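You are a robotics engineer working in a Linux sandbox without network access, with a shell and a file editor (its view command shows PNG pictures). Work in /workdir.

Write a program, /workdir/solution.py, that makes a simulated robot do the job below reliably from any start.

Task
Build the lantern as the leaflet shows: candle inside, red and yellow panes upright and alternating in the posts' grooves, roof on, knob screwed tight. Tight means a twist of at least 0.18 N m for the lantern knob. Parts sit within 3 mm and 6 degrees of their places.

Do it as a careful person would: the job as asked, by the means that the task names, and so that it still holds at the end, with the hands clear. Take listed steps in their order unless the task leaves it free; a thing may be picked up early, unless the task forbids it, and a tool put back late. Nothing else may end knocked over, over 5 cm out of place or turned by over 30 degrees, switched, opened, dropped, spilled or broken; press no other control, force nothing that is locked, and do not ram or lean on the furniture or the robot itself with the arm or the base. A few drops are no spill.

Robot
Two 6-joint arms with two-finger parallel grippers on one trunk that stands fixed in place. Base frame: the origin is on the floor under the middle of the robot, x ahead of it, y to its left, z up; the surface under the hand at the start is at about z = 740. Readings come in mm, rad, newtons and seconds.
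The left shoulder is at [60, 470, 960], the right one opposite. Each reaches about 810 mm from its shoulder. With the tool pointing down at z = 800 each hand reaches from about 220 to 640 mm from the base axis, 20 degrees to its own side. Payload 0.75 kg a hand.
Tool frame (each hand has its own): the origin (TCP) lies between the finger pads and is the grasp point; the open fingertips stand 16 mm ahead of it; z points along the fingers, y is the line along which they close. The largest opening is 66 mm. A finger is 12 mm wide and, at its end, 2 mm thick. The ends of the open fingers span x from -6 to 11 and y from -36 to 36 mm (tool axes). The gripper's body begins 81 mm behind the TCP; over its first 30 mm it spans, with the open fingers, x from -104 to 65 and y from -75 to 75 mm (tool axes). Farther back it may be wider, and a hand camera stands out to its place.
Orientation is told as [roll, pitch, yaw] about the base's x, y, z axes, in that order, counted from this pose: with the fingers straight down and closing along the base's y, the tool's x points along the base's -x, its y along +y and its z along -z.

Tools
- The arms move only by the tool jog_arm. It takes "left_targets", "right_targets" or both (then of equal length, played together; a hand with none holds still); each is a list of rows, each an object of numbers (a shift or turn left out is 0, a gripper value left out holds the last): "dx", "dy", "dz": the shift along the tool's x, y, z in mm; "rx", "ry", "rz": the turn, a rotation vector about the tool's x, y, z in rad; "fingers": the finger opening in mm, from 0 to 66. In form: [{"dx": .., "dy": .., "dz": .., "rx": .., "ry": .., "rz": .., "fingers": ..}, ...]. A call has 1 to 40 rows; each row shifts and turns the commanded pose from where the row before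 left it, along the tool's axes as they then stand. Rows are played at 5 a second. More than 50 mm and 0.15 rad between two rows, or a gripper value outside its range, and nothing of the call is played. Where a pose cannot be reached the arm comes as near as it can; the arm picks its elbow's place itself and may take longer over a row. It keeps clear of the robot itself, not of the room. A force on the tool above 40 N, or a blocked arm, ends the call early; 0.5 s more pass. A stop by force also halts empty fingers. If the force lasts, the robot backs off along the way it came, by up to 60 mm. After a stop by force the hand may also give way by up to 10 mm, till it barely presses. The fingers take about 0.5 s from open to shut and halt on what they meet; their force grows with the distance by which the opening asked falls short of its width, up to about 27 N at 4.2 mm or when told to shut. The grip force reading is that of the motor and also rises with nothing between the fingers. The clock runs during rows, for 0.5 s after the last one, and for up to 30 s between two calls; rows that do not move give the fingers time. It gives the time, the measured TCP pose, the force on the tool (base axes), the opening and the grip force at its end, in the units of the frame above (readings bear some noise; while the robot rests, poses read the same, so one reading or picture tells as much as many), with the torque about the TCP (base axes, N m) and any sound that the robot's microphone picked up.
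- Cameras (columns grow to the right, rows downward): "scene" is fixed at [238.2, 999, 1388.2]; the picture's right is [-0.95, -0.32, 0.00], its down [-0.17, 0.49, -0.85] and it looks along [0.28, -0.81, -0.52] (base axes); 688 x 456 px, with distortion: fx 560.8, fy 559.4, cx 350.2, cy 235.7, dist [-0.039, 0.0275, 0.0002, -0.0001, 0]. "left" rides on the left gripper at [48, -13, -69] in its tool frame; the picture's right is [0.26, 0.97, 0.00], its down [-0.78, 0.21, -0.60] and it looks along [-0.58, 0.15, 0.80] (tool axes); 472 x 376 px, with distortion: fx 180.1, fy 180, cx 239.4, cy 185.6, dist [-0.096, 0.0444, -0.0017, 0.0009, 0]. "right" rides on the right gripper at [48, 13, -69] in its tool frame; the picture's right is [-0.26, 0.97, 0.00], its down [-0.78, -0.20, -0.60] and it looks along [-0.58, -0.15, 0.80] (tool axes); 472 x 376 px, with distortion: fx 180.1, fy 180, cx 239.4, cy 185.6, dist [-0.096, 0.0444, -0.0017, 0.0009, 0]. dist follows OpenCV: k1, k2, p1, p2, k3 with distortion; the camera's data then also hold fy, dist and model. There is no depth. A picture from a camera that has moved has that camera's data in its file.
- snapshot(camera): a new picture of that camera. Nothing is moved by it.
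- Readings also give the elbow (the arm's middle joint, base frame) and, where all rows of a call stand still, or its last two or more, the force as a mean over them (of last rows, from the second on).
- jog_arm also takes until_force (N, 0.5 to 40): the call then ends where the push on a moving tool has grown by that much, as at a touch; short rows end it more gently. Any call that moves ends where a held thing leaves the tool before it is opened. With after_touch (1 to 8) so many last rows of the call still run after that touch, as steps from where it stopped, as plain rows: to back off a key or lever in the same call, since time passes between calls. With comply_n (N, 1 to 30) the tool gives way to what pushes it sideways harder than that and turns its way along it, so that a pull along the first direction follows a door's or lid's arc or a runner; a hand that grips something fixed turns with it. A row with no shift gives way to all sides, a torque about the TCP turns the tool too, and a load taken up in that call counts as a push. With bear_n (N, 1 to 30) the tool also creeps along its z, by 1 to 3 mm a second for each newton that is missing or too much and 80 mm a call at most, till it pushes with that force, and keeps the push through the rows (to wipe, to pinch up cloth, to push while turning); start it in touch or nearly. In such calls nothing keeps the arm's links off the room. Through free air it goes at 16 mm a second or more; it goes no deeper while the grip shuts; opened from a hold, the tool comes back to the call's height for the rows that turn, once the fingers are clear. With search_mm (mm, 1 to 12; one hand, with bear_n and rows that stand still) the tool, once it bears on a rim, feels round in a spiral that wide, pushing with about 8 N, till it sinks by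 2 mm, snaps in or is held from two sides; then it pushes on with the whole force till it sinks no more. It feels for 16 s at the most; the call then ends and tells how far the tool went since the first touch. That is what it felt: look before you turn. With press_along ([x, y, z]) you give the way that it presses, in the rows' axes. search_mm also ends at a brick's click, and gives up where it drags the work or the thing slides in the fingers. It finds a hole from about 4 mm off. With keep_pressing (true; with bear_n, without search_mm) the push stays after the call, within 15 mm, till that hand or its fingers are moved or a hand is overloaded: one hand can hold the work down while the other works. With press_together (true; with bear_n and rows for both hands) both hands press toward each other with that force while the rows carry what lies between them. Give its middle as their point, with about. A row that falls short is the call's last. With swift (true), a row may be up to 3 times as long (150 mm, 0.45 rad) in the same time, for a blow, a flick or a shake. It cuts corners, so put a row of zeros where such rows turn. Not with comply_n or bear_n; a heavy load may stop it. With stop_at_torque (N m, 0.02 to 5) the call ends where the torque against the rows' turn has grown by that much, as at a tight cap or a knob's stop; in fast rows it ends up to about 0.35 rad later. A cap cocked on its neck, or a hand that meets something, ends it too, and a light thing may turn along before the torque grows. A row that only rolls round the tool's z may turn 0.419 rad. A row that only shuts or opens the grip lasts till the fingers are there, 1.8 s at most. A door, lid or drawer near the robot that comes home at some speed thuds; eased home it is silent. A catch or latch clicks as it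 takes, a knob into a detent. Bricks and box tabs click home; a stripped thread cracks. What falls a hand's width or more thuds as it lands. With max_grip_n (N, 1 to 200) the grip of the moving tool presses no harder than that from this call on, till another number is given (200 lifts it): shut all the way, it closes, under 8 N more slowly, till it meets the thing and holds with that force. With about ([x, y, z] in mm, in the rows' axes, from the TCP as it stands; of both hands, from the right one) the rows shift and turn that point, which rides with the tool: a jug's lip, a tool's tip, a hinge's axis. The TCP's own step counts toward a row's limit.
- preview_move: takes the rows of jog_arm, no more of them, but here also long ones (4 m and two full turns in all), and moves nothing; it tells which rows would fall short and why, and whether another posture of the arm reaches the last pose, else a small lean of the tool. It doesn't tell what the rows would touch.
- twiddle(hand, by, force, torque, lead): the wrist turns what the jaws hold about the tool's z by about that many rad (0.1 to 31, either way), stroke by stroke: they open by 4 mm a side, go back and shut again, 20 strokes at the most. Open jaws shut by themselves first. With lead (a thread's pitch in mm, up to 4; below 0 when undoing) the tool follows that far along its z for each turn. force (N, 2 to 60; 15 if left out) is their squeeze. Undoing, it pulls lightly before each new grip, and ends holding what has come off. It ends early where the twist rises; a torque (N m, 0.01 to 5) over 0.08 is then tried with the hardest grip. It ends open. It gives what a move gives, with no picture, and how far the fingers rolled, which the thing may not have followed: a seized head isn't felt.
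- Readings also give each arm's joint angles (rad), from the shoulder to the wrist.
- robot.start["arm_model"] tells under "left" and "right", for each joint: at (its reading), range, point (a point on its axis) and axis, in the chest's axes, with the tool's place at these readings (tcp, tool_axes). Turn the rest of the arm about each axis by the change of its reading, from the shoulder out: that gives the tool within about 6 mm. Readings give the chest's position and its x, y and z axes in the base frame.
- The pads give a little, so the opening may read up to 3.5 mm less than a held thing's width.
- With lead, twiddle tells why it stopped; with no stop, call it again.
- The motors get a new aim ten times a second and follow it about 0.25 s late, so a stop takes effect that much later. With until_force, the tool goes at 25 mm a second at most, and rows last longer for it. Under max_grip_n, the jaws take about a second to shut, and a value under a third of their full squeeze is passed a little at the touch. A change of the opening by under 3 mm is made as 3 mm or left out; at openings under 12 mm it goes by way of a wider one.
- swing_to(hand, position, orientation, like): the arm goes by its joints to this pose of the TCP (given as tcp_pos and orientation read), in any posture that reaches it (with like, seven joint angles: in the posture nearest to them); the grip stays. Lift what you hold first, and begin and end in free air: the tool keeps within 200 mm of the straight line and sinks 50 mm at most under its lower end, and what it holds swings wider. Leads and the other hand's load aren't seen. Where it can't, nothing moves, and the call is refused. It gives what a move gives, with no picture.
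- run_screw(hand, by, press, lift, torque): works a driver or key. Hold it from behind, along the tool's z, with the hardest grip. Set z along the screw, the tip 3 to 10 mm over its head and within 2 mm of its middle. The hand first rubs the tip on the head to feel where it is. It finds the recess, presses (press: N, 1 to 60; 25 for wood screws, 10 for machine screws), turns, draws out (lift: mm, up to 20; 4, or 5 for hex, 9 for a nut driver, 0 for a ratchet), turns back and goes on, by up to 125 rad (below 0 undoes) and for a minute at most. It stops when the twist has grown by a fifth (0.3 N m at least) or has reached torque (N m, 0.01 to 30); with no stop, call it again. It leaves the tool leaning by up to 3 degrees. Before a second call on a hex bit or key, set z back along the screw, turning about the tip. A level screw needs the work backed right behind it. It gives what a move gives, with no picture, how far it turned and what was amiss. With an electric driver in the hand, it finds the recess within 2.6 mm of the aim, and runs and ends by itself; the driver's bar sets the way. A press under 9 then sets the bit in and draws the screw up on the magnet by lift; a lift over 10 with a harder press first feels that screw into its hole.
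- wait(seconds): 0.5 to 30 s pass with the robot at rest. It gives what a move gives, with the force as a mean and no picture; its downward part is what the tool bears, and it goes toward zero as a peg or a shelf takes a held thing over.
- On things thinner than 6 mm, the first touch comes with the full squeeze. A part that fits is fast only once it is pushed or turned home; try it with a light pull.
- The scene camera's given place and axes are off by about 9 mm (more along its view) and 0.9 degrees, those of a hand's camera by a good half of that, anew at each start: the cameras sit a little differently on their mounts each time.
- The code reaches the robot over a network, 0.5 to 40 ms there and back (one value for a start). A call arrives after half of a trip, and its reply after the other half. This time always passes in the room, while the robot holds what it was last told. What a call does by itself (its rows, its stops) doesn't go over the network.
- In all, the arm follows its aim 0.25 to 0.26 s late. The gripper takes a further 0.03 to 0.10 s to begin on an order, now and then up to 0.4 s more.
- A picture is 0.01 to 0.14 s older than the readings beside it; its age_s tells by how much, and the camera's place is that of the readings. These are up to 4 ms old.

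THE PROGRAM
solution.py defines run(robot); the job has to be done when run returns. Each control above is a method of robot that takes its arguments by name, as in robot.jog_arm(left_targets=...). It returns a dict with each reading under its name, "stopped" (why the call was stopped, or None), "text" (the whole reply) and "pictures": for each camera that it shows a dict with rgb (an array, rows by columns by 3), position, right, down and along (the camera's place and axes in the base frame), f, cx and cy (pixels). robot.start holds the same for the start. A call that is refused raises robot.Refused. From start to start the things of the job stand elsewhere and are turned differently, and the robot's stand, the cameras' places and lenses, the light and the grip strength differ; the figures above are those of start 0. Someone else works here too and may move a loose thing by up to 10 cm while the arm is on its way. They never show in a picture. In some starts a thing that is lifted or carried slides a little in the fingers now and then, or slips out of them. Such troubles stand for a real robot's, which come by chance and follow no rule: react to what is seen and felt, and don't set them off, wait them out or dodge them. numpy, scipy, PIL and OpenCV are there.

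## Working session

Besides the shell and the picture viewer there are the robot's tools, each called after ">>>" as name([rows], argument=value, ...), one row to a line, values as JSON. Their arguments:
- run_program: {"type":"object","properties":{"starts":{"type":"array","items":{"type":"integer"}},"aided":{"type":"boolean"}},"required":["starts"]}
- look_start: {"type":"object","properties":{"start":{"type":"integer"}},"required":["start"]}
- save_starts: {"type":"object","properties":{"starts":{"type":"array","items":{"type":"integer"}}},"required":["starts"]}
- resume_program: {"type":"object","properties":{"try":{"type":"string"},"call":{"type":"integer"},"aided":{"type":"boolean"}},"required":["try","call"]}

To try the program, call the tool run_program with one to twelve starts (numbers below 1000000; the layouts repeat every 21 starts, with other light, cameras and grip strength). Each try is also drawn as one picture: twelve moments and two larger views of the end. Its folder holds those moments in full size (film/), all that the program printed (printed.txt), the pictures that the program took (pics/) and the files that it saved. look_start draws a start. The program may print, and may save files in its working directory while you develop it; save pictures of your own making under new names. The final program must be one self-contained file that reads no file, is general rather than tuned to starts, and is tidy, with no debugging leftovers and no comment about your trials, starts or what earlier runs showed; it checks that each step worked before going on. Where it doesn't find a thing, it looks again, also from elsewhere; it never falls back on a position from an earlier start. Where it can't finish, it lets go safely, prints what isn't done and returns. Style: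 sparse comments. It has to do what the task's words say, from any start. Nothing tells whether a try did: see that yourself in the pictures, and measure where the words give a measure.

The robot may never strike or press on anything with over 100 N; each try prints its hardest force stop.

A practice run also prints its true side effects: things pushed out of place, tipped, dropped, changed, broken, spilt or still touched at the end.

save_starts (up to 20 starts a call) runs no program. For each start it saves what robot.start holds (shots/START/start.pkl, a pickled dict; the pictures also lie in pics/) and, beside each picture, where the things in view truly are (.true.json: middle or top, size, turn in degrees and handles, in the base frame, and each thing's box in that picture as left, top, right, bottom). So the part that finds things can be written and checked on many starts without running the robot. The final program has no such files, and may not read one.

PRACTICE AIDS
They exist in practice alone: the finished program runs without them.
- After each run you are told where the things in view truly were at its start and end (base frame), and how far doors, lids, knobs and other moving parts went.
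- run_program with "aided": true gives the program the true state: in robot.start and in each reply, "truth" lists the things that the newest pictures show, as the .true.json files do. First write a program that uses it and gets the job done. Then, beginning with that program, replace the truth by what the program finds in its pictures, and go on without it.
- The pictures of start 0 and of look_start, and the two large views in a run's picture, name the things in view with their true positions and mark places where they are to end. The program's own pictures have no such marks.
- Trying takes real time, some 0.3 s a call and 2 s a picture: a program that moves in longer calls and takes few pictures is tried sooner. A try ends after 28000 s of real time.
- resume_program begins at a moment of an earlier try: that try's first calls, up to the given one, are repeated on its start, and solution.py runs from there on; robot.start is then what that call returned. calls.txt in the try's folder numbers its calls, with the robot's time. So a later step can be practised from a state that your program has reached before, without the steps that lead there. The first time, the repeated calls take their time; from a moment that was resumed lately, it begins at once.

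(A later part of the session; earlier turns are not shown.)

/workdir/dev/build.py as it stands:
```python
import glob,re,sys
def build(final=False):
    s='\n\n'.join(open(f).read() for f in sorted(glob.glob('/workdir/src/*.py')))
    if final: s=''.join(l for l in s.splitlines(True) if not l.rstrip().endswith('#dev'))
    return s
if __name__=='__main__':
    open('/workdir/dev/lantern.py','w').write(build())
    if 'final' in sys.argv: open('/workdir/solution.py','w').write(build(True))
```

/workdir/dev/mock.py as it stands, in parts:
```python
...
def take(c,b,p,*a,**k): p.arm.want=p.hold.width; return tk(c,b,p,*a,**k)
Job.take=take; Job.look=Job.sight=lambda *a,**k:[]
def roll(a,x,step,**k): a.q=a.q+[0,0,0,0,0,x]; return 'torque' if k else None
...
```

```bash
cd /workdir && cat src/i_job.py
```

```text
# ---------------------------------------------------------------- the job

ROOF_SEAT = 132.0
KNOB_SEAT = ROOF_SEAT + ROOF_HEIGHT
THREAD = 5.5
TIGHT = .18


def post_seat(k):
    return turn(rz(k * SIXTH)) @ tf((POST_RING, 0, DECK))


def pane_seat(k):
    return turn(rz((k + .5) * SIXTH)) @ tf((POST_RING * np.cos(SIXTH / 2), 0, DECK), rz(np.pi / 2))


SEATS = [lift(DECK), *map(post_seat, range(6)), *map(pane_seat, range(6)), lift(ROOF_SEAT)]
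DONE = Plan(0, None, [])
PANE_TOOLS = np.array([[[[lift(h) @ pane_seat(k) @ flip @ hold.pose for h in (0, POST_TOP + 25)]
                         for hold in PANE_TOP_HOLDS] for flip in turns(2)] for k in range(6)])


class Job(Hands):
    site, arranged, tight = None, False, False

    def handling(self, body):
        return {self.base: BASE_HANDLING, self.roof: ROOF_HANDLING, self.candle: CANDLE_HANDLING,
                self.knob: KNOB_HANDLING}.get(body, POST_HANDLING if body in self.posts else PANE_HANDLING)

    def bring_within_reach(self):
        for body in self.held_parts():
            holder, seat = body.home
            self.mishaps[body] += 1
            if holder or body is self.base or self.mishaps[body] % 2 == 0:
                return self.let_go(body.holder)
            return self.set_down(body.holder, seat, self.handling(body).level)
        for body in (self.candle, *self.posts, *self.panes, self.knob):
            if body.holder is None and body.tumbled:
                return self.drag(body)
        raise Trouble('a part is out of reach')

    def shift(self, plan):
        if plan is None:
            return self.bring_within_reach()
        self.set_down(self.fetch(plan), plan.target, plan.body is self.base)

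    def fit(self, plan, entry):
        if plan is None:
            return self.bring_within_reach()
        seat = inv(self.base.pose()) @ plan.target
        self.insert(self.fetch(plan), seat, entry)

    # Where things go on the table

    def site_cost(self, T):
        """How hard the left arm finds the work on a base that stands at T."""
        cost = strain(self.left.solve(T @ PANE_TOOLS.reshape(-1, 4, 4))).reshape(PANE_TOOLS.shape[:4]).max(3)
        cost = (cost + [hold.cost for hold in PANE_TOP_HOLDS]).min((1, 2))
        return cost.max() + cost.mean()

    def sites(self):
        """Free places for the base within easy reach of the left arm, as (cost, pose)."""
        (x0, y0), (x1, y1) = self.span
        S = grid(np.arange(x0 + 52, x1 - 100, 10), np.arange(y0 + 100, y1 + 58, 10), circle(6) / 6)
        S = S[(self.reach(self.left, S) < 560) & (self.reach(self.left, S) > 300)]
        corners = ring(100, 6)
        rim = np.linspace(corners, np.roll(corners, 1, 0), 5, endpoint=False).reshape(-1, 2) @ [1, 1j]
        rims = (S[:, :2] @ [1, 1j])[:, None] + rim * np.exp(1j * S[:, 2:])
        small = [b for b in (self.candle, self.knob) if b.holder is None]
        room = self.floor_gaps(np.stack([rims.real, rims.imag], -1), [self.base, *small]).min(1)
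        room = np.minimum(room, self.floor_gaps(S[:, :2], [self.base, *small]))
        cost = ((np.maximum(36 - room, 0) / 16) ** 2 + norm(S[:, :2] - self.base.pose()[:2, 3]) / 150
                + np.maximum(x0 + 80 - S[:, 0], 0) / 30 + np.maximum(S[:, 1] + 60 - y1, 0) / 60
                + sum(2.5 * (norm(S[:, :2] - b.middle()[:2]) < 135) for b in small))
        chosen = []
        for cost, k in sorted((cost[k] + self.site_cost(flat(*S[k])), k) for k in np.flatnonzero(room > 11)):
            if cost < np.inf and len(chosen) < 16 and all(norm(S[k, :2] - T[:2, 3]) > 25 for _, T in chosen):
                chosen.append((cost, flat(*S[k])))
        return chosen

    def spots(self, body):
        """Free places for a thing that is in the way, better the more room they have."""
        (x0, y0), (x1, y1) = self.span
        size = 100 if body is self.base else 22
        S = grid(np.arange(x0 + size * .6 + 15, x1 - size, 30), np.arange(y0 + size, y1 - size, 30))
        room = self.floor_gaps(S, [body]) - size
        if body is not self.base:
            room = np.minimum(room, norm(S - (self.base.pose() if self.site is None else self.site)[:2, 3]) - 100 - size)
        reach = self.reach(self.left, S) if body is self.base else np.minimum(*(self.reach(a, S) for a in self.arms))
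        cost = ((np.maximum((40 if body is self.base else 100) - room, 0) / 45) ** 2 + np.maximum(reach - 500, 0) / 45
                + np.maximum(380 - reach, 0) / 45 + norm(S - body.middle()[:2]) / 400)
        chosen = []
        for k in np.argsort(cost):
            if room[k] > 20 and len(chosen) < 12 and all(norm(S[k] - xy) > 50 for _, xy in chosen):
                chosen.append((cost[k], S[k]))
        return chosen

    def set_aside(self, body, onward=None, limit=np.inf):
        """A plan to move a thing to a free spot, if given one from which onward() finds a plan within the limit."""
        options, handling = [], self.handling(body)
        for cost, xy in self.spots(body):
            targets = [flat(*xy, 0) @ handling.spins]
            if body is self.knob:
                targets += [flat(*xy, yaw) @ lying(KNOB) @ handling.spins for yaw in circle(8)]
            options += [(cost, group) for group in targets]
        best = None
        for _ in range(14):
            if not options:
                break
            targets = np.concatenate([group for _, group in options])
            plan = self.choose([body], handling, targets, costs=np.repeat([c for c, _ in options], len(handling.spins)))
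            if plan is None or plan.cost + 3 > limit or onward is None:
                return best if onward else plan
            with self.supposing({body: (None, plan.target)}):
                rest = onward()
            if rest and plan.cost + rest.cost < limit:
                best, limit = plan, plan.cost + rest.cost - 1
            options = [(c, group) for c, group in options if np.abs(group - plan.target).max((1, 2)).min() > 1e-6]
        return best

    def mount(self, body, plan_for, entry):
        """Fits a thing, or first moves it to where that is easier."""
        plan = plan_for()
        detour = self.set_aside(body, plan_for, plan.cost - 1 if plan else np.inf) if (
            plan is None or plan.cost > 11) else None
        if detour:
            return self.shift(detour)
        self.fit(plan, entry)

    # The steps

    def graspable(self, body, site=None, built=False):
        """Whether a hand can get at the candle or the knob, with the bare base or the lantern at a site."""
        places = {}
        if site is not None:
            margin = unit(body.middle() - site[:3, 3]) * [1, 1, 0] * (20 if built else 5)
            places[self.base] = None, tf(margin) @ site
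        if built:
            places.update({part: (self.base, seat) for part, seat in zip([self.candle, *self.posts, *self.panes, self.roof], SEATS)})
        with self.supposing(places):
            return any(plan for arm in self.arms
                       for plan in self.first_grasps(Space(self, arm, alone=True), body, self.handling(body)))

    def hindered(self, body, site):
        moving = norm(site - self.base.pose()).max() > 0
        return (moving and norm(body.middle()[:2] - site[:2, 3]) < 135
                or not self.graspable(body, site, built=body is self.knob))

    def arrange(self):
        """Moves one thing so that the base comes within easy reach and the lantern will not bar a hand's way."""
        here, best = self.base.pose(), (np.inf,)
        small = {body: self.graspable(body) for body in (self.candle, self.knob) if body.holder is None}
        for cost, site in sorted([(self.site_cost(here) - (1.5 if self.site is None else 6), here), *self.sites()], key=first):
            if cost < best[0]:
                hindered = [body for body in small if self.hindered(body, site)]
                cost += sum(2.5 if small[body] else 4 if self.graspable(body, site) else 30 for body in hindered)
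                best = min(best, (cost, site, hindered), key=first)
        if best[0] == np.inf:
            raise Trouble('there is no room for the base within reach')
        cost, self.site, hindered = best
        print('site', self.site[:2, 3].round(), f'cost {cost:.1f} now {self.site_cost(here):.1f}', [b.name for b in hindered])  #dev
        for body in hindered:
            if small[body]:
                return self.shift(self.set_aside(body, lambda: None if self.hindered(body, self.site) else DONE))
        for body in hindered:
            if not self.graspable(body, self.site):
                return self.shift(self.set_aside(self.base, lambda: DONE if self.graspable(body) else None))
        if self.site is not here:
            return self.shift(self.choose([self.base], BASE_HANDLING, self.site @ turns(6)) or self.set_aside(self.base))
        self.arranged = True

    def candle_plan(self):
        return self.choose([self.candle], CANDLE_HANDLING, self.base.pose() @ lift(DECK) @ turns(48), ROD_TOP - DECK)

    def mount_candle(self):
        self.mount(self.candle, self.candle_plan, ROD_TOP - DECK)

    def loose(self, parts):
        return [part for part in parts if part.holder is not self.base]

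    def due(self, parts):
        """The parts to choose from: one that is in a hand comes first, then those that have strayed."""
        return ([p for p in parts if p.holder in self.arms] or [p for p in parts if p.holder is None and self.graspable(p)]
                or self.loose(parts))

    def free_seats(self, parts, seat):
        taken = [p.seat[:3, 3] for p in parts if p.holder is self.base]
        return [k for k in range(6) if all(norm(seat(k)[:3, 3] - p) > 20 for p in taken)]

    def mount_post(self):
        seats = sorted((self.base.pose() @ post_seat(k) for k in self.free_seats(self.posts, post_seat)),
                       key=lambda T: -self.reach(self.left, T[:3, 3]))
        plan = self.choose(self.due(self.posts), POST_HANDLING, seats, TENON, 5 * np.arange(len(seats)))
        if plan and plan.body.tumbled:
            return self.find_front(self.fetch(plan))
        self.fit(plan, TENON)

    def pane_plan(self, shape, parity):
        seats = [self.base.pose() @ pane_seat(k) @ flip for k in self.free_seats(self.panes, pane_seat)
                 if k % 2 == parity for flip in turns(2)]
        return self.choose([p for p in self.due(self.panes) if p.shape is shape], PANE_HANDLING, seats, POST_TOP)

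    def mount_pane(self):
        self.fit(cheapest([self.pane_plan(PANES[RED], 0), self.pane_plan(PANES[YELLOW], 1)]), POST_TOP)

    def mount_roof(self):
        seats = self.base.pose() @ lift(ROOF_SEAT) @ turns(6)
        self.fit(self.choose([self.roof], ROOF_HANDLING, seats, 66), ROD_TOP - ROOF_SEAT - 6)

    def knob_plan(self):
        return self.choose([self.knob], KNOB_HANDLING, self.base.pose() @ lift(KNOB_SEAT + THREAD) @ turns(12), 10)

    def mount_knob(self):
        self.mount(self.knob, self.knob_plan, ROD_TOP - KNOB_SEAT - THREAD)

    def grip_knob(self, arm, roll):
        """Takes the knob on the rod anew with the wrist at a roll; returns the torque of the wrist's own friction."""
        knob, hold = self.knob, KNOB_HANDLING.holds[0]
        self.moved(arm, arm.roll(roll - .12 - arm.q[5], .41) or arm.roll(.12, .05))
        friction = arm.torque()
        knob.put(self.base, lift(knob.local()[2, 3]), [.1, .1, 1.5, .003, .003, 0])
        self.sight(arm, knob)
        G = knob.pose() @ turn(rz(yaw_of(inv(knob.pose()) @ arm.pose() @ inv(hold.pose)))) @ hold.pose
        if norm(twist(arm.pose(), G)[:3]) > 4:
            self.move(arm, G, step=9)
        arm.settle(G, PINCH, 1.2, 3, 1.2)
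        arm.grip(0)
        if not hold.fits(arm.opening):
            raise Trouble('the fingers did not close on the knob')
        self.move(arm, lift(-2.5) @ arm.pose(), learn=0)
        return friction

    def tighten(self):
        hold = KNOB_HANDLING.holds[0]
        ways = taking(self.knob.pose() @ turns(24) @ hold.pose)
        options = [(cost + norm(twist(arm.pose(), ways[k, 2])) / 100, arm, ways[k, 2]) for arm in self.arms
                   for cost, k in Space(self, arm, alone=True).ranked(ways, 40)]
        if not options:
            raise Trouble('the knob is out of reach')
        _, arm, G = min(options, key=first)
        self.park(self.other(arm))
        if norm(twist(arm.pose(), G)[:3]) > 45:
            self.go(arm, G @ lift(-35), 42)
        snug, frictions, heights = False, [], []
        for _ in range(14):
            arm.grip(42)
            frictions.append(self.grip_knob(arm, 0 if snug else -2.65))
            heights.append(self.knob.local()[2, 3] - KNOB_SEAT)
            print(f'   knob h={heights[-1]:.1f} friction={frictions[-1]} snug={snug} t={arm.reply["time"]:.0f}')  #dev
            run_down = heights[-1] < max(.6 * THREAD, max(heights) - .6 * THREAD)
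            if snug and run_down and self.nip_up(arm) - np.median(frictions) > TIGHT + .02:
                self.tight = True
                return self.withdraw(arm, 45)
            snug = arm.roll(2.7 - arm.q[5], .2, stop_at_torque=.12) is not None
        raise Trouble('the knob does not come tight')

    def nip_up(self, arm):
        """Turns on until the fingers have slid over a few ridges of the knob; returns the torque that they reached."""
        torques = []
        for _ in range(20):
            self.moved(arm, arm.roll(.04, .02))
            torques.append(arm.torque())
        print('   torques', np.round(torques, 2), arm.reply[arm.name + '_grip_force'])  #dev
        return np.mean(sorted(torques)[-3:])

    def undone(self):
        groups = {'candle': [self.candle], 'posts': self.posts, 'panes': self.panes, 'roof': [self.roof], 'knob': [self.knob]}
        return [name for name, parts in groups.items() if self.loose(parts)] + ['tightening'] * (not self.tight)

    def held_parts(self):
        return [body for body in self.bodies if body.holder in self.arms]

    def next_step(self):
        if any(self.mishaps[body.grasp] > (3 if body in self.posts + self.panes else 1) for body in self.held_parts()):
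            return self.bring_within_reach
        if not self.arranged and self.loose(self.panes) and self.held_parts() in ([], [self.base]):
            return self.arrange
        return {'candle': self.mount_candle, 'posts': self.mount_post, 'panes': self.mount_pane, 'roof': self.mount_roof,
                'knob': self.mount_knob, 'tightening': self.tighten}[self.undone()[0]]

    def recover(self):
        """Frees the empty hands, and finds what has slipped from them or been moved."""
        reply = self.robot.wait(seconds=1)
        for arm in self.arms:
            arm.read(reply)
            body = self.held(arm)
            if body and not body.grasp.hold.fits(arm.opening):
                holder, seat = body.home
                fell_back = holder is not None and norm((holder.pose() @ seat - body.pose())[:3, 3]) < NEAR_HOME
                body.put(*(body.home if fell_back else (None, tf((*body.middle()[:2], TABLE_Z)))))
                body.missing = True
            elif body:
                body.missing = False
                self.note_hold(body)
        for arm in self.arms:
            if self.held(arm) is None and Route(Space(self, arm), arm.opening, ()).room(arm.q) < 8:
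                self.withdraw(arm, 45)
        for body in self.bodies:
            if body.missing:
                if not (body.holder and self.confirm(body)):
                    self.hunt(body)
                self.stand_back()

    def hunt(self, body):
        """Looks for a thing all over the table. If it is not there, its seat is looked at again next time."""
        holder, seat = body.holder, body.seat
        self.arranged, body.tumbled = False, True
        try:
            (self.find_fallen if body in self.posts + self.panes else self.find)(body)
        except Trouble:
            if holder:
                body.put(holder, seat)
                body.tumbled = False
            raise

    def let_go(self, arm):
        """Puts whatever the hand holds down on the table as it is."""
        body, space = self.held(arm), Space(self, arm, alone=True)
        X, level = self.bulk(body, np.eye(4)), self.handling(body).level
        shifts = [xy - X.mean(0)[:2] for _, xy in self.spots(body) if not level]
        for shift in shifts + sorted(grid(*[np.arange(-300, 301, 15)] * 2), key=norm):
            drop = tf((*shift, TABLE_Z + 1 - X[:, 2].min()))
            G, middle = drop @ arm.pose(), apply(drop, X.mean(0))
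            on_table = self.within_bounds(middle) and self.brink(middle) < .4
            if (on_table and strain(arm.solve(G)) < np.inf and space.room(G, hand_balls(arm.opening)) > 0
                    and self.floor_gaps(X[:, :2] + shift, []).min() > 5):
                self.go(arm, lift(30) @ G, level=level)
                self.move(arm, lift(-9 * arm.laden) @ G, step=6, learn=0)
                body.put(None, G @ body.local())
                self.doubt(body, 3)
                return self.withdraw(arm)
        raise Trouble(f'there is no place to put the {body.name} down')

    def build(self):
        failures, sound = Counter(), True
        while self.undone():
            try:
                if not sound:
                    self.recover()
                latest, self.plan, sound = self.plan and self.plan.body, None, True
                self.watch(latest)
                self.next_step()()
            except (*SETBACKS, self.robot.Refused) as trouble:
                tb(self, trouble)  #dev
                stage, sound = sum(body.holder is self.base for body in self.bodies), False
                failures[stage] += 1
                if failures[stage] > (12 if stage else 20) or failures.total() > 55:
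                    raise
                self.mishaps.update(body.grasp for body in self.held_parts())
                for grasp in self.plan.grasps if self.plan and self.plan.body.holder is not self.base else ():
                    self.mishaps[grasp.arm, grasp.hold] += 1.5


def run(robot):
    job = Job(robot)
    try:
        job.survey()
        job.build()
    except (*SETBACKS, robot.Refused) as trouble:
        print(f'Not done: {", ".join(job.undone())}; {trouble}.')
    for arm in job.arms:
        with suppress(*SETBACKS, robot.Refused):
            if job.held(arm):
                job.let_go(arm)
    job.stand_back()
```

```bash
cd /workdir && sed -i 's/^Job.take=take; Job.look=Job.sight=lambda \*a,\*\*k:\[\]/Job.take=take; Job.look=Job.sight=lambda *a,**k:[None,None]; Job.bears_out=lambda *a:True; Job.wedged=lambda *a:False; Body.seen=lambda b:b.name.startswith("pane")/' dev/mock.py && python3 dev/build.py && cd dev && timeout 560 python3 mock.py 1 15 2>&1 | tail -20; cat m14.py | head -30; cat m10.py | head -30
```

```text
15 ok cpu26 move660s | site [462. 259.] cost 0.6 now 3.6 [] base:0.3/l-30 site [462. 259.] cost -5.8 now 0.2 [] candle:3.1/l-48 pane:7.2/r-60>l22 knob:6.6/r-128>l0
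1 ok cpu35 move733s | site [455. 193.] cost 1.2 now inf [] base:0.5/l-30 site [455. 193.] cost -5.5 now 0.5 [] candle:1.1/l-48 pane:7.0/r-60>l22 knob:7.2/r-128>l0
from mock import *
s=pickle.load(open('/workdir/runs/054_start85/s.pkl','rb'))
for yaw in np.arange(0,1.05,.1):
    c=undump(f'/workdir/runs/053_start85/ck/c429.pkl',Fake(None))[0]
    c.base.put(None,c.base.pose()@turn(rz(yaw)))
    for a in c.arms: a.read(s)
    h=KNOB_HANDLING.holds[0]; c.knob.put(c.left,inv(h.pose)); c.knob.grasp=Grasp(c.left,h,np.eye(4)); c.knob.home=None,flat(542,417,0)
    r=Route(Space(c,c.left),28,c.bulk(c.knob,c.left.pose())); p=c.knob_plan(); g=c.left.solve(lift(26.5)@p.target@h.pose)
    print(c.knob.pose()[:3,3],round(r.room(c.left.q),1),len(r.ladder(c.left.q)[0]),g,round(r.room(g),1),len(r.ladder(g)[0]),[r.find(c.left.q,g,n) is not None for n in (3,6,12,40)])
B=r.balls(c.left.q); g=r.space.gaps(B); k=g.argmin(); print(B[k],apply(inv(c.left.pose()),B[k,:3]),c.left.pose(),c.left.q)
for b in c.bodies: print(b.name,b.middle(),b.holder and b.holder.name,end='; ')
from mock import *
import mock
class R(Fake):
    def wait(s,**k): return None
mock.Fake=R
Job.recover=lambda c:None
LN.tb=lambda c,t:print('fetch TROUBLE',str(t).replace(' ','_'),'0 x 0 0 900',file=sys.stderr)
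ch=Job.choose; n=[0]
def choose(c,bodies,*a,**k): return None if bodies==[c.base] and c.base.holder and n[0]==1 else ch(c,bodies,*a,**k)
sd=Job.set_down
def set_down(c,arm,T,level=False):
    if c.held(arm) is c.base and n[0]<2: n[0]=1; raise Trouble('provoked')
    return sd(c,arm,T,level)
lg=Job.let_go
def let_go(c,arm): lg(c,arm); n[0]=2; print('let go at',c.base.pose()[:3,3].round(),file=sys.stderr)
Job.choose,Job.set_down,Job.let_go=choose,set_down,let_go
ns=Job.next_step
def first_step(c): Job.next_step=ns; return c.build
for s in (7,12):
    n[0]=0; Job.next_step=first_step; one(s)
```

```bash
cd /workdir/dev && (timeout 250 python3 m14.py 2>&1 | cut -c1-200 | head -14); (timeout 300 python3 m10.py 2>&1 | cut -c1-250| tail -20); cd ..
```

```text
[533.54 419.54 752.95] 12.4 21 [-0.64  0.43  1.24  0.05  1.43  0.12] 20.0 11 [True, True, True, True]
[533.54 419.54 752.95] 12.4 21 [-0.64  0.43  1.24  0.05  1.43  0.02] 20.0 11 [True, True, True, True]
[533.54 419.54 752.95] 12.4 21 [-0.64  0.43  1.24  0.05  1.43 -0.08] 20.0 11 [True, True, True, True]
[533.54 419.54 752.95] 12.4 21 [-0.64  0.43  1.24  0.05  1.43 -0.18] 20.0 11 [True, True, True, True]
[533.54 419.54 752.95] 12.4 21 [-0.64  0.43  1.24  0.05  1.43  0.24] 20.0 11 [True, True, True, True]
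[533.54 419.54 752.95] 12.4 21 [-0.64  0.43  1.24  0.05  1.43  0.14] 20.0 11 [True, True, True, True]
[533.54 419.54 752.95] 12.4 21 [-0.64  0.43  1.24  0.05  1.43  0.04] 20.0 11 [True, True, True, True]
[533.54 419.54 752.95] 12.4 21 [-0.64  0.43  1.24  0.05  1.43 -0.06] 20.0 11 [True, True, True, True]
[533.54 419.54 752.95] 12.4 21 [-0.64  0.43  1.24  0.05  1.43 -0.16] 20.0 11 [True, True, True, True]
[533.54 419.54 752.95] 12.4 21 [-0.64  0.43  1.24  0.05  1.43 -0.26] 20.0 11 [True, True, True, True]
[533.54 419.54 752.95] 12.4 21 [-0.64  0.43  1.24  0.05  1.43  0.17] 20.0 11 [True, True, True, True]
[545.62 412.88 752.39   0.  ] [  5.28 -12.75  20.  ] [[ -0.11  -0.99  -0.04 534.25]
 [ -0.99   0.11   0.02 419.14]
 [ -0.02   0.04  -1.   772.93]
fetch TROUBLE provoked 0 x 0 0 900
let go at [ 617. -153.  741.]
7 ok cpu25 move731s | site [386. 125.] cost 3.9 now inf [] base:4.4/r-45 site skim 48.0 1.0 [-30. -40.   0.] 129.0 site [386. 125.] cost 4.0 now inf [] site [386. 125.] cost 4.0 now inf [] base:2.9/r-45 site skim 8.0 0.0 [-10.   0.   0.] 179.0 site [
fetch TROUBLE provoked 0 x 0 0 900
let go at [595. 142. 741.]
12 ok cpu35 move772s | site [460. 189.] cost 2.1 now inf [] base:3.1/l-55 site skim 48.0 0.0 [-40.  30.   0.] 127.0 site [460. 189.] cost 1.8 now inf [] site [460. 189.] cost 1.8 now inf [] base:1.1/l-45 site skim 3.0 0.0 [-10.   0.   0.] 179.0 site 
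```

```bash
cd /workdir && cat src/f_finds.py; cat dev/probe.py; cat dev/build.py
```

```text
# ---------------------------------------------------------------- finding what has fallen

VOXEL = 5.0
PROBES = grid((-1, 0, 1), (-1, 0, 1), np.linspace(-1, 1, 7))
# The characters on the panes, row by row from the top.
PRINTS = {
    RED: '4442122222124 3475368888995 2466335544553 6888746556752 3335535201552 0024214555652 2366423444552 '
         '5787665454574 6765354243374 2344145465574 1255254354474 3366367777784 4454354322354',
    YELLOW: '3344433863345 3268767866788 3235435743455 3226556544455 2355346433345 2475664335765 2101663224751 '
            '2246863444686 3596652222666 3330574444741 3321673333851 4322796777962 4333542222542'}
# A pane that lies flat mirrors the lamps and looks pale.
TINTS = {RED: [(1, .48, .42)], YELLOW: [(1.1, .97, .76), (1, .6, .5)], WOOD: [WOOD]}


def hints(view, colour, scene, X):
    """For points in the room: 1 if the picture shows the colour there, -1 if it does not, 0 if it cannot tell."""
    depth, due = view.render(scene)
    like, akin = (np.max([likeness(image, tint) for tint in TINTS[colour]], 0) for image in (view.img, due))
    if colour == WOOD:
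        like = np.maximum(like * (view.img.max(-1) < .8), np.clip((.5 - view.img.max(-1)) / .12, 0, 1))
    like = cv2.morphologyEx(like.astype(np.float32), cv2.MORPH_CLOSE, np.ones((5, 5)))
    akin = cv2.dilate(np.nan_to_num(akin, nan=1).astype(np.float32), np.ones((5, 5))) > 0
    uv, vote = view.project(X), np.where(akin, np.minimum(2 * like - 1, 0), 2 * like - 1)
    value, front = sample(np.dstack([vote, cv2.erode(depth, np.ones((5, 5)))]), uv).T
    return value * view.sees(uv) * (apply(inv(view.T), X)[:, 2] < front + 8)


def carve(views, shape, scene, centre, size, allowed):
    """The (score, pose) at which a slender shape, leaning any way, best fills the space that shows its colour."""
    axes = [np.arange(a - size, a + size, VOXEL) for a in centre[:2]] + [TABLE_Z + np.arange(-VOXEL, 170, VOXEL) + 2]
    X = grid(*axes)
    votes = np.array([hints(view, shape.solids[0].colour, scene, X) for view in views])
    value = np.where((X[:, 2] > TABLE_Z) & allowed(X), votes.sum(0) / (np.abs(votes).sum(0) + 1), -1)
    volume, half = value.reshape([len(a) for a in axes]), shape.corners.max(0) - shape.middle
    inner, outer = PROBES * np.maximum(half - 4, 0), PROBES[np.abs(PROBES).max(1) == 1] * (half + 12)
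    rng, seeds = np.random.default_rng(0), X[value > .3]
    if not len(seeds):
        return 0.0, None

    def filled(points):
        cells = (np.einsum('nij,kj->ink', R.as_matrix(), points) + (P - X[0]).T[..., None]) / VOXEL
        return map_coordinates(volume, cells, order=1, cval=-1).mean(1)

    P, R = rng.choice(seeds, 30000), Rotation.random(30000, rng)
    for spread in 14 * .72 ** np.arange(10):
        score = filled(inner) - np.maximum(filled(outer) + .4, 0) - (P[:, 2] - TABLE_Z) / 1000
        best = np.argsort(-score)[:100].repeat(30)
        found = score[best[0]], tf(P[best[0]], R[best[0]].as_matrix()) @ tf(-shape.middle)
        noise = rng.normal(0, spread, (len(best), 6)) * rng.random((len(best), 1))
        P, R = P[best] + noise[:, :3], Rotation.from_rotvec(noise[:, 3:] / 40) * R[best]
    return found


def end_over_end(shape):
    return tf(shape.middle) @ turn(ry(np.pi)) @ tf(-shape.middle)


def uprightness(views, pane):
    """Above 0 if the print on a pane stands the right way up."""
    colour, T, total = pane.shape.solids[0].colour, pane.pose(), 0.0
    due = cv2.resize(np.array([list(row) for row in PRINTS[colour].split()], np.float32), (26, 26))
    for view in views:
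        ray = apply(inv(T), view.T[:3, 3]) - pane.shape.middle
        side = -np.sign(ray[1])
        X = grid(np.linspace(14, -14, 32), (-1.5 * side,), side * np.linspace(-14, 14, 32))[:, ::-1] + pane.shape.middle
        uv = view.project(apply(T, X))
        if view.sees(uv).all():
            green = sample(view.img, uv)[:, 1].reshape(32, 32) * (1 if colour == RED else -1)
            ink = green - cv2.GaussianBlur(green, (0, 0), 2.5)
            match = [cv2.matchTemplate(ink, d, cv2.TM_CCOEFF_NORMED).max() for d in (due, cv2.flip(due, -1))]
            total += (match[0] - match[1]) * (ray[1] / (ray @ ray)) ** 2
            print('    print', np.round(match, 2), round(abs(ray[1]) / (ray @ ray) * view.f[0], 2))  #dev
    return total


def gold_faces(views, post):
    """How gold each of a post's six faces looks, less a half; 0 for those that are not seen."""
    T, total, weights = post.pose(), np.zeros(6), np.zeros(6)
    for view in views:
        eye = view.T[:3, 3]
        for k, face in enumerate(T @ turns(6)):
            X = apply(face, grid((9,), (0,), np.arange(14, 100, 6)))
            uv = view.project(X)
            weight = np.maximum(unit(eye - X) @ face[:3, 0] - .3, 0) * view.sees(uv) * np.minimum(view.f[0] / norm(eye - X), 1)
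            total[k] += weight @ (likeness(sample(view.img, uv), GOLD) - .5)
            weights[k] += weight.sum()
    return total / (weights + 2)


class Rescue(Lookout):
    def pin_fallen(self, views, body, T):
        """Fits a fallen part's edges, each way round in which it may lie, and keeps the best."""
        belief, x, P, tries = self.belief, self.belief.x, self.belief.P, []
        rolls = turns(12)[:6] if body in self.posts else turns(1)
        ends = [np.eye(4), end_over_end(body.shape)] if body in self.posts else [np.eye(4)]
        for pose in [T @ end @ roll for end in ends for roll in rolls]:
            belief.x, belief.P, fits = x.copy(), P.copy(), []
            body.put(None, pose)
            body.loosen([3, 3, 5, .05, .05, .1], pose @ tf(body.shape.middle))
            for view in views:
                self.take_in(view, [body])
                fits.append((body.fit, body.points + 1e-6))
            tries.append((np.average(np.array(fits)[:, 0], weights=np.array(fits)[:, 1]), belief.x, belief.P, pose))
        print('    pinned', body.name, np.round([t[0] for t in tries], 2))  #dev
        fit, belief.x, belief.P, body.seat = max(tries, key=first)
        body.seat = lift(max(TABLE_Z - apply(body.pose(), body.shape.corners)[:, 2].min(), 0)) @ body.seat
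        return fit > .5

    def find_fallen(self, body):
        """Looks for a post or a pane below where it slipped, then farther and farther around."""
        drop, shunned, self.tried = np.r_[body.middle()[:2], TABLE_Z], [(0, 0, 0)], []
        self.stand_back()
        views = [self.look_around([])]

        def allowed(X):
            return self.within_bounds(X) & (cdist(X, shunned).min(1) > 30)

        def shows(centre, size):
            score, T = carve(views, body.shape, self.scene_without(body), centre, size, allowed)
            print('    carve', body.name, round(score, 2), T is not None and apply(T, body.shape.middle).round())  #dev
            if score > .15:
                body.put(None, T)
            return score > .15

        for shift, size in [((0, 0), 120), ((0, 0), 180), ((0, 0), 240), *product(ring(190, 6), [160])]:
            place = drop + [*shift, 0]
            views += [self.glance(place, body) for _ in range(2 if len(views) > 1 else 3)]
            if shows(place, size):
                close = [self.glance(body.middle(), body, close=True) for _ in range(3)]
                views += close
                if shows(body.middle(), 110) and self.pin_fallen(close, body, body.pose()):
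                    if body in self.panes and uprightness(close, body) < 0:
                        body.put(None, body.pose() @ end_over_end(body.shape), SEATED * 3)
                    body.missing = False
                    return
                shunned.append(body.middle())
        body.put(None, tf(drop))
        raise Trouble(f'the {body.name} cannot be found')
import os; os.environ['OMP_NUM_THREADS']=os.environ['OPENBLAS_NUM_THREADS']='1'
import sys,shutil; sys.path.insert(0,'/workdir/dev')
from dbg import *
def run(robot):
    shutil.copy('/workdir/dev/lantern.py','lantern.py')
    rec=Rec(robot); hook(rec,True); dumps(rec); out=sys.stdout; sys.stdout=open('out.txt','w',buffering=1); t0=time.process_time()
    from scen import SCEN; from sab import sabotage; S=SCEN.get(int(os.getcwd().split('start')[-1]))
    class Enough(Exception): pass
    def enough(c): raise Enough
    if S=='short': Job.mount_candle=enough
    elif S=='knoboff':
        ph=Job.push_home; once=[]
        def push_home(c,arm,seat,entry):
            ph(c,arm,seat,entry)
            if c.held(arm) is c.knob and not once:
                once.append(1); arm.grip(48); arm.move([arm.pose()@tf((22,0,0))],6); arm.grip(0); c.moved(arm,'test')
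        Job.push_home=push_home
    elif S: sabotage(rec,**S)
    try: LN.run(rec)
    except Enough: pass
    finally:
        rec.save(); print(f'END n={rec.n} t={rec.log[-1][2].get("time")} cpu={time.process_time()-t0:.0f}'); sys.stdout=out
        print(''.join(l[:110].rstrip()+'\n' for l in [l for l in open('out.txt') if l.startswith(('  TROUBLE','Not done','END'))][-4:]))
import glob,re,sys
def build(final=False):
    s='\n\n'.join(open(f).read() for f in sorted(glob.glob('/workdir/src/*.py')))
    if final: s=''.join(l for l in s.splitlines(True) if not l.rstrip().endswith('#dev'))
    return s
if __name__=='__main__':
    open('/workdir/dev/lantern.py','w').write(build())
    if 'final' in sys.argv: open('/workdir/solution.py','w').write(build(True))
```

```bash
cd /workdir && cat dev/scen.py && python3 dev/build.py final && python3 dev/lint.py; python3 dev/build.py; cp dev/probe.py solution.py; df -h /workdir | tail -1
```

```text
SCEN={}
unused def __len__
unused def __getitem__
unused def __lt__
long []
/dev/vda        252G   11G   71G  13% /
```

>>> run_program(starts=[36,112,64,65,66,73])

```text
start 36: the program ran to its end; ended at 1046 s after 561 calls; force stops 0; side effects: none; picture: runs/055_start36/film.png
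truly, at the start (base frame, mm): lantern base middle [526.0, 251.0, 840.0], turned 168.0 degrees; battery candle middle [633.0, 12.0, 775.0], turned 110.0 degrees; lantern post middle [373.0, 536.0, 811.0], turned 173.0 degrees; lantern post middle [366.0, 482.0, 811.0], turned 173.0 degrees; lantern post middle [358.0, 427.0, 811.0], turned 173.0 degrees; lantern post middle [422.0, 530.0, 811.0], turned 173.0 degrees; lantern post middle [415.0, 475.0, 811.0], turned 173.0 degrees; lantern post middle [408.0, 421.0, 811.0], turned 173.0 degrees; yellow lantern pane middle [416.0, 25.0, 802.0], turned -71.0 degrees; red lantern pane middle [447.0, -62.0, 802.0], turned -71.0 degrees; yellow lantern pane middle [478.0, -150.0, 802.0], turned -71.0 degrees; red lantern pane middle [477.0, 46.0, 802.0], turned -71.0 degrees; yellow lantern pane middle [507.0, -41.0, 802.0], turned -71.0 degrees; red lantern pane middle [538.0, -129.0, 802.0], turned -71.0 degrees; lantern roof middle [579.0, 497.0, 768.0], turned 85.0 degrees; lantern knob middle [384.0, -241.0, 754.0], turned -83.0 degrees
truly, at the end (base frame, mm): lantern base middle [463.0, 257.0, 840.0], turned 150.0 degrees; lantern post middle [463.0, 329.0, 817.0], turned 90.0 degrees; lantern post middle [525.0, 293.0, 817.0], turned 30.0 degrees; lantern roof middle [463.0, 257.0, 900.0], turned 30.0 degrees; lantern knob middle [463.0, 257.0, 948.0], turned -148.0 degrees; post holder middle [390.0, 478.0, 752.0], turned -98.0 degrees; red red date dish middle [471.0, -786.0, 762.0], turned 2.0 degrees
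END n=561 t=1046.3 cpu=88

start 112: the program ran to its end; ended at 1106 s after 571 calls; force stops 0; side effects: none; picture: runs/055_start112/film.png
truly, at the start (base frame, mm): lantern base middle [632.0, -113.0, 840.0], turned 81.0 degrees; battery candle middle [342.0, -133.0, 775.0], turned 167.0 degrees; lantern post middle [359.0, 394.0, 811.0], turned 176.0 degrees; lantern post middle [355.0, 339.0, 811.0], turned 176.0 degrees; lantern post middle [352.0, 284.0, 811.0], turned 176.0 degrees; lantern post middle [409.0, 390.0, 811.0], turned 176.0 degrees; lantern post middle [405.0, 335.0, 811.0], turned 176.0 degrees; lantern post middle [402.0, 280.0, 811.0], turned 176.0 degrees; yellow lantern pane middle [404.0, -50.0, 802.0], turned -92.0 degrees; red lantern pane middle [401.0, -143.0, 802.0], turned -92.0 degrees; yellow lantern pane middle [399.0, -236.0, 802.0], turned -92.0 degrees; red lantern pane middle [468.0, -52.0, 802.0], turned -92.0 degrees; yellow lantern pane middle [465.0, -145.0, 802.0], turned -92.0 degrees; red lantern pane middle [463.0, -238.0, 802.0], turned -92.0 degrees; lantern roof middle [606.0, 158.0, 768.0], turned -103.0 degrees; lantern knob middle [595.0, -351.0, 754.0], turned 68.0 degrees
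truly, at the end (base frame, mm): lantern base middle [379.0, 128.0, 840.0], turned 80.0 degrees; lantern post middle [447.0, 151.0, 817.0], turned 20.0 degrees; lantern post middle [392.0, 198.0, 817.0], turned 78.0 degrees; lantern post middle [324.0, 175.0, 817.0], turned 139.0 degrees; lantern post middle [312.0, 103.0, 817.0], turned -161.0 degrees; red lantern pane middle [359.0, 186.0, 824.0], turned -160.0 degrees; yellow lantern pane middle [318.0, 139.0, 824.0], turned -100.0 degrees; yellow lantern pane middle [419.0, 174.0, 824.0], turned 140.0 degrees; lantern roof middle [380.0, 127.0, 900.0], turned -100.0 degrees; lantern knob middle [379.0, 128.0, 948.0], turned -148.0 degrees; post holder middle [380.0, 337.0, 752.0], turned -94.0 degrees
END n=571 t=1105.6 cpu=100

start 64: the program ran to its end; ended at 1105 s after 550 calls; force stops 0; side effects: none; picture: runs/055_start64/film.png
truly, at the start (base frame, mm): lantern base middle [545.0, 167.0, 840.0], turned -120.0 degrees; battery candle middle [320.0, 146.0, 775.0], turned -98.0 degrees; lantern post middle [338.0, 455.0, 811.0], turned 179.0 degrees; lantern post middle [337.0, 400.0, 811.0], turned 179.0 degrees; lantern post middle [336.0, 345.0, 811.0], turned 179.0 degrees; lantern post middle [388.0, 454.0, 811.0], turned 179.0 degrees; lantern post middle [387.0, 399.0, 811.0], turned 179.0 degrees; lantern post middle [386.0, 344.0, 811.0], turned 179.0 degrees; yellow lantern pane middle [380.0, -83.0, 802.0], turned -64.0 degrees; red lantern pane middle [421.0, -166.0, 802.0], turned -64.0 degrees; yellow lantern pane middle [462.0, -250.0, 802.0], turned -64.0 degrees; red lantern pane middle [437.0, -55.0, 802.0], turned -64.0 degrees; yellow lantern pane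 middle [478.0, -138.0, 802.0], turned -64.0 degrees; red lantern pane middle [519.0, -222.0, 802.0], turned -64.0 degrees; lantern roof middle [591.0, 455.0, 768.0], turned 92.0 degrees; lantern knob middle [684.0, -180.0, 754.0], turned 49.0 degrees
truly, at the end (base frame, mm): lantern base middle [458.0, 191.0, 840.0], turned -161.0 degrees; lantern post middle [404.0, 238.0, 817.0], turned 140.0 degrees; red lantern pane middle [398.0, 203.0, 824.0], turned 79.0 degrees; yellow lantern pane middle [438.0, 250.0, 824.0], turned -161.0 degrees; lantern roof middle [459.0, 191.0, 900.0], turned 79.0 degrees; lantern knob middle [458.0, 191.0, 948.0], turned -153.0 degrees; post holder middle [362.0, 399.0, 752.0], turned -91.0 degrees
  TROUBLE 251 the pane 3 is not where it was @mount_pane/fit/insert
END n=550 t=1105.2 cpu=95

start 65: the program ran to its end; ended at 1148 s after 603 calls; force stops 0; side effects: none; picture: runs/055_start65/film.png
truly, at the start (base frame, mm): lantern base middle [382.0, 6.0, 840.0], turned 177.0 degrees; battery candle middle [587.0, -21.0, 775.0], turned -146.0 degrees; lantern post middle [313.0, 357.0, 811.0], turned 174.0 degrees; lantern post middle [307.0, 303.0, 811.0], turned 174.0 degrees; lantern post middle [302.0, 248.0, 811.0], turned 174.0 degrees; lantern post middle [362.0, 353.0, 811.0], turned 174.0 degrees; lantern post middle [357.0, 298.0, 811.0], turned 174.0 degrees; lantern post middle [352.0, 243.0, 811.0], turned 174.0 degrees; yellow lantern pane middle [430.0, -259.0, 802.0], turned -69.0 degrees; red lantern pane middle [464.0, -345.0, 802.0], turned -69.0 degrees; yellow lantern pane middle [497.0, -432.0, 802.0], turned -69.0 degrees; red lantern pane middle [490.0, -235.0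, 802.0], turned -69.0 degrees; yellow lantern pane middle [523.0, -322.0, 802.0], turned -69.0 degrees; red lantern pane middle [557.0, -409.0, 802.0], turned -69.0 degrees; lantern roof middle [587.0, 280.0, 768.0], turned 64.0 degrees; lantern knob middle [597.0, -110.0, 754.0], turned 103.0 degrees
truly, at the end (base frame, mm): lantern base middle [358.0, 80.0, 840.0], turned 130.0 degrees; lantern post middle [383.0, 148.0, 817.0], turned 69.0 degrees; lantern post middle [429.0, 93.0, 817.0], turned 10.0 degrees; lantern post middle [312.0, 135.0, 817.0], turned 131.0 degrees; yellow lantern pane middle [348.0, 142.0, 824.0], turned -170.0 degrees; red lantern pane middle [405.0, 120.0, 824.0], turned 130.0 degrees; lantern roof middle [358.0, 80.0, 900.0], turned 10.0 degrees; lantern knob middle [358.0, 80.0, 948.0], turned -139.0 degrees; post holder middle [331.0, 301.0, 752.0], turned -96.0 degrees; pane holder middle [496.0, -333.0, 751.0], turned -69.0 degrees
END n=603 t=1148.2 cpu=95

start 66: the program ran to its end; ended at 1066 s after 558 calls; force stops 0; side effects: none; picture: runs/055_start66/film.png
truly, at the start (base frame, mm): lantern base middle [589.0, 158.0, 840.0], turned -22.0 degrees; battery candle middle [677.0, -71.0, 775.0], turned -94.0 degrees; lantern post middle [384.0, 459.0, 811.0], turned 178.0 degrees; lantern post middle [382.0, 404.0, 811.0], turned 178.0 degrees; lantern post middle [379.0, 349.0, 811.0], turned 178.0 degrees; lantern post middle [434.0, 457.0, 811.0], turned 178.0 degrees; lantern post middle [432.0, 402.0, 811.0], turned 178.0 degrees; lantern post middle [429.0, 347.0, 811.0], turned 178.0 degrees; yellow lantern pane middle [379.0, -18.0, 802.0], turned -89.0 degrees; red lantern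 pane middle [379.0, -111.0, 802.0], turned -89.0 degrees; yellow lantern pane middle [380.0, -204.0, 802.0], turned -89.0 degrees; red lantern pane middle [443.0, -17.0, 802.0], turned -89.0 degrees; yellow lantern pane middle [443.0, -110.0, 802.0], turned -89.0 degrees; red lantern pane middle [444.0, -203.0, 802.0], turned -89.0 degrees; lantern roof middle [603.0, 462.0, 768.0], turned 84.0 degrees; lantern knob middle [527.0, -315.0, 754.0], turned 34.0 degrees
truly, at the end (base frame, mm): lantern base middle [436.0, 183.0, 840.0], turned 20.0 degrees; lantern post middle [367.0, 159.0, 817.0], turned -160.0 degrees; lantern post middle [423.0, 112.0, 817.0], turned -100.0 degrees; lantern post middle [503.0, 207.0, 817.0], turned 19.0 degrees; lantern post middle [491.0, 136.0, 817.0], turned -41.0 degrees; yellow lantern pane middle [457.0, 124.0, 824.0], turned 19.0 degrees; red lantern pane middle [396.0, 136.0, 824.0], turned -40.0 degrees; lantern roof middle [435.0, 184.0, 900.0], turned 19.0 degrees; lantern knob middle [436.0, 183.0, 948.0], turned -138.0 degrees; post holder middle [406.0, 403.0, 752.0], turned -92.0 degrees
END n=558 t=1065.7 cpu=94

start 73: the program ran to its end; ended at 1251 s after 642 calls; force stops 0; side effects: none; picture: runs/055_start73/film.png
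truly, at the start (base frame, mm): lantern base middle [557.0, 245.0, 840.0], turned -25.0 degrees; battery candle middle [630.0, -112.0, 775.0], turned -23.0 degrees; lantern post middle [341.0, 548.0, 811.0], turned 177.0 degrees; lantern post middle [339.0, 493.0, 811.0], turned 177.0 degrees; lantern post middle [336.0, 438.0, 811.0], turned 177.0 degrees; lantern post middle [391.0, 545.0, 811.0], turned 177.0 degrees; lantern post middle [389.0, 490.0, 811.0], turned 177.0 degrees; lantern post middle [386.0, 435.0, 811.0], turned 177.0 degrees; yellow lantern pane middle [393.0, -48.0, 802.0], turned -88.0 degrees; red lantern pane middle [397.0, -141.0, 802.0], turned -88.0 degrees; yellow lantern pane middle [400.0, -234.0, 802.0], turned -88.0 degrees; red lantern pane middle [457.0, -45.0, 802.0], turned -88.0 degrees; yellow lantern pane middle [460.0, -138.0, 802.0], turned -88.0 degrees; red lantern pane middle [464.0, -231.0, 802.0], turned -88.0 degrees; lantern roof middle [570.0, 497.0, 768.0], turned -173.0 degrees; lantern knob middle [482.0, 46.0, 754.0], turned -175.0 degrees
truly, at the end (base frame, mm): lantern base middle [471.0, 262.0, 840.0], turned 150.0 degrees; lantern post middle [534.0, 226.0, 817.0], turned -30.0 degrees; lantern post middle [471.0, 190.0, 817.0], turned -90.0 degrees; lantern post middle [409.0, 298.0, 817.0], turned 150.0 degrees; lantern post middle [409.0, 226.0, 817.0], turned -149.0 degrees; yellow lantern pane middle [409.0, 262.0, 824.0], turned 90.0 degrees; yellow lantern pane middle [503.0, 208.0, 824.0], turned 30.0 degrees; red lantern pane middle [440.0, 208.0, 824.0], turned 150.0 degrees; lantern roof middle [472.0, 262.0, 900.0], turned 150.0 degrees; lantern knob middle [471.0, 262.0, 948.0], turned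 -129.0 degrees; post holder middle [363.0, 492.0, 752.0], turned -93.0 degrees; red red date dish middle [421.0, -836.0, 762.0], turned 2.0 degrees
  TROUBLE 118 the candle does not go in @mount_candle/mount/fit/insert/push_home
END n=642 t=1251.3 cpu=127
```

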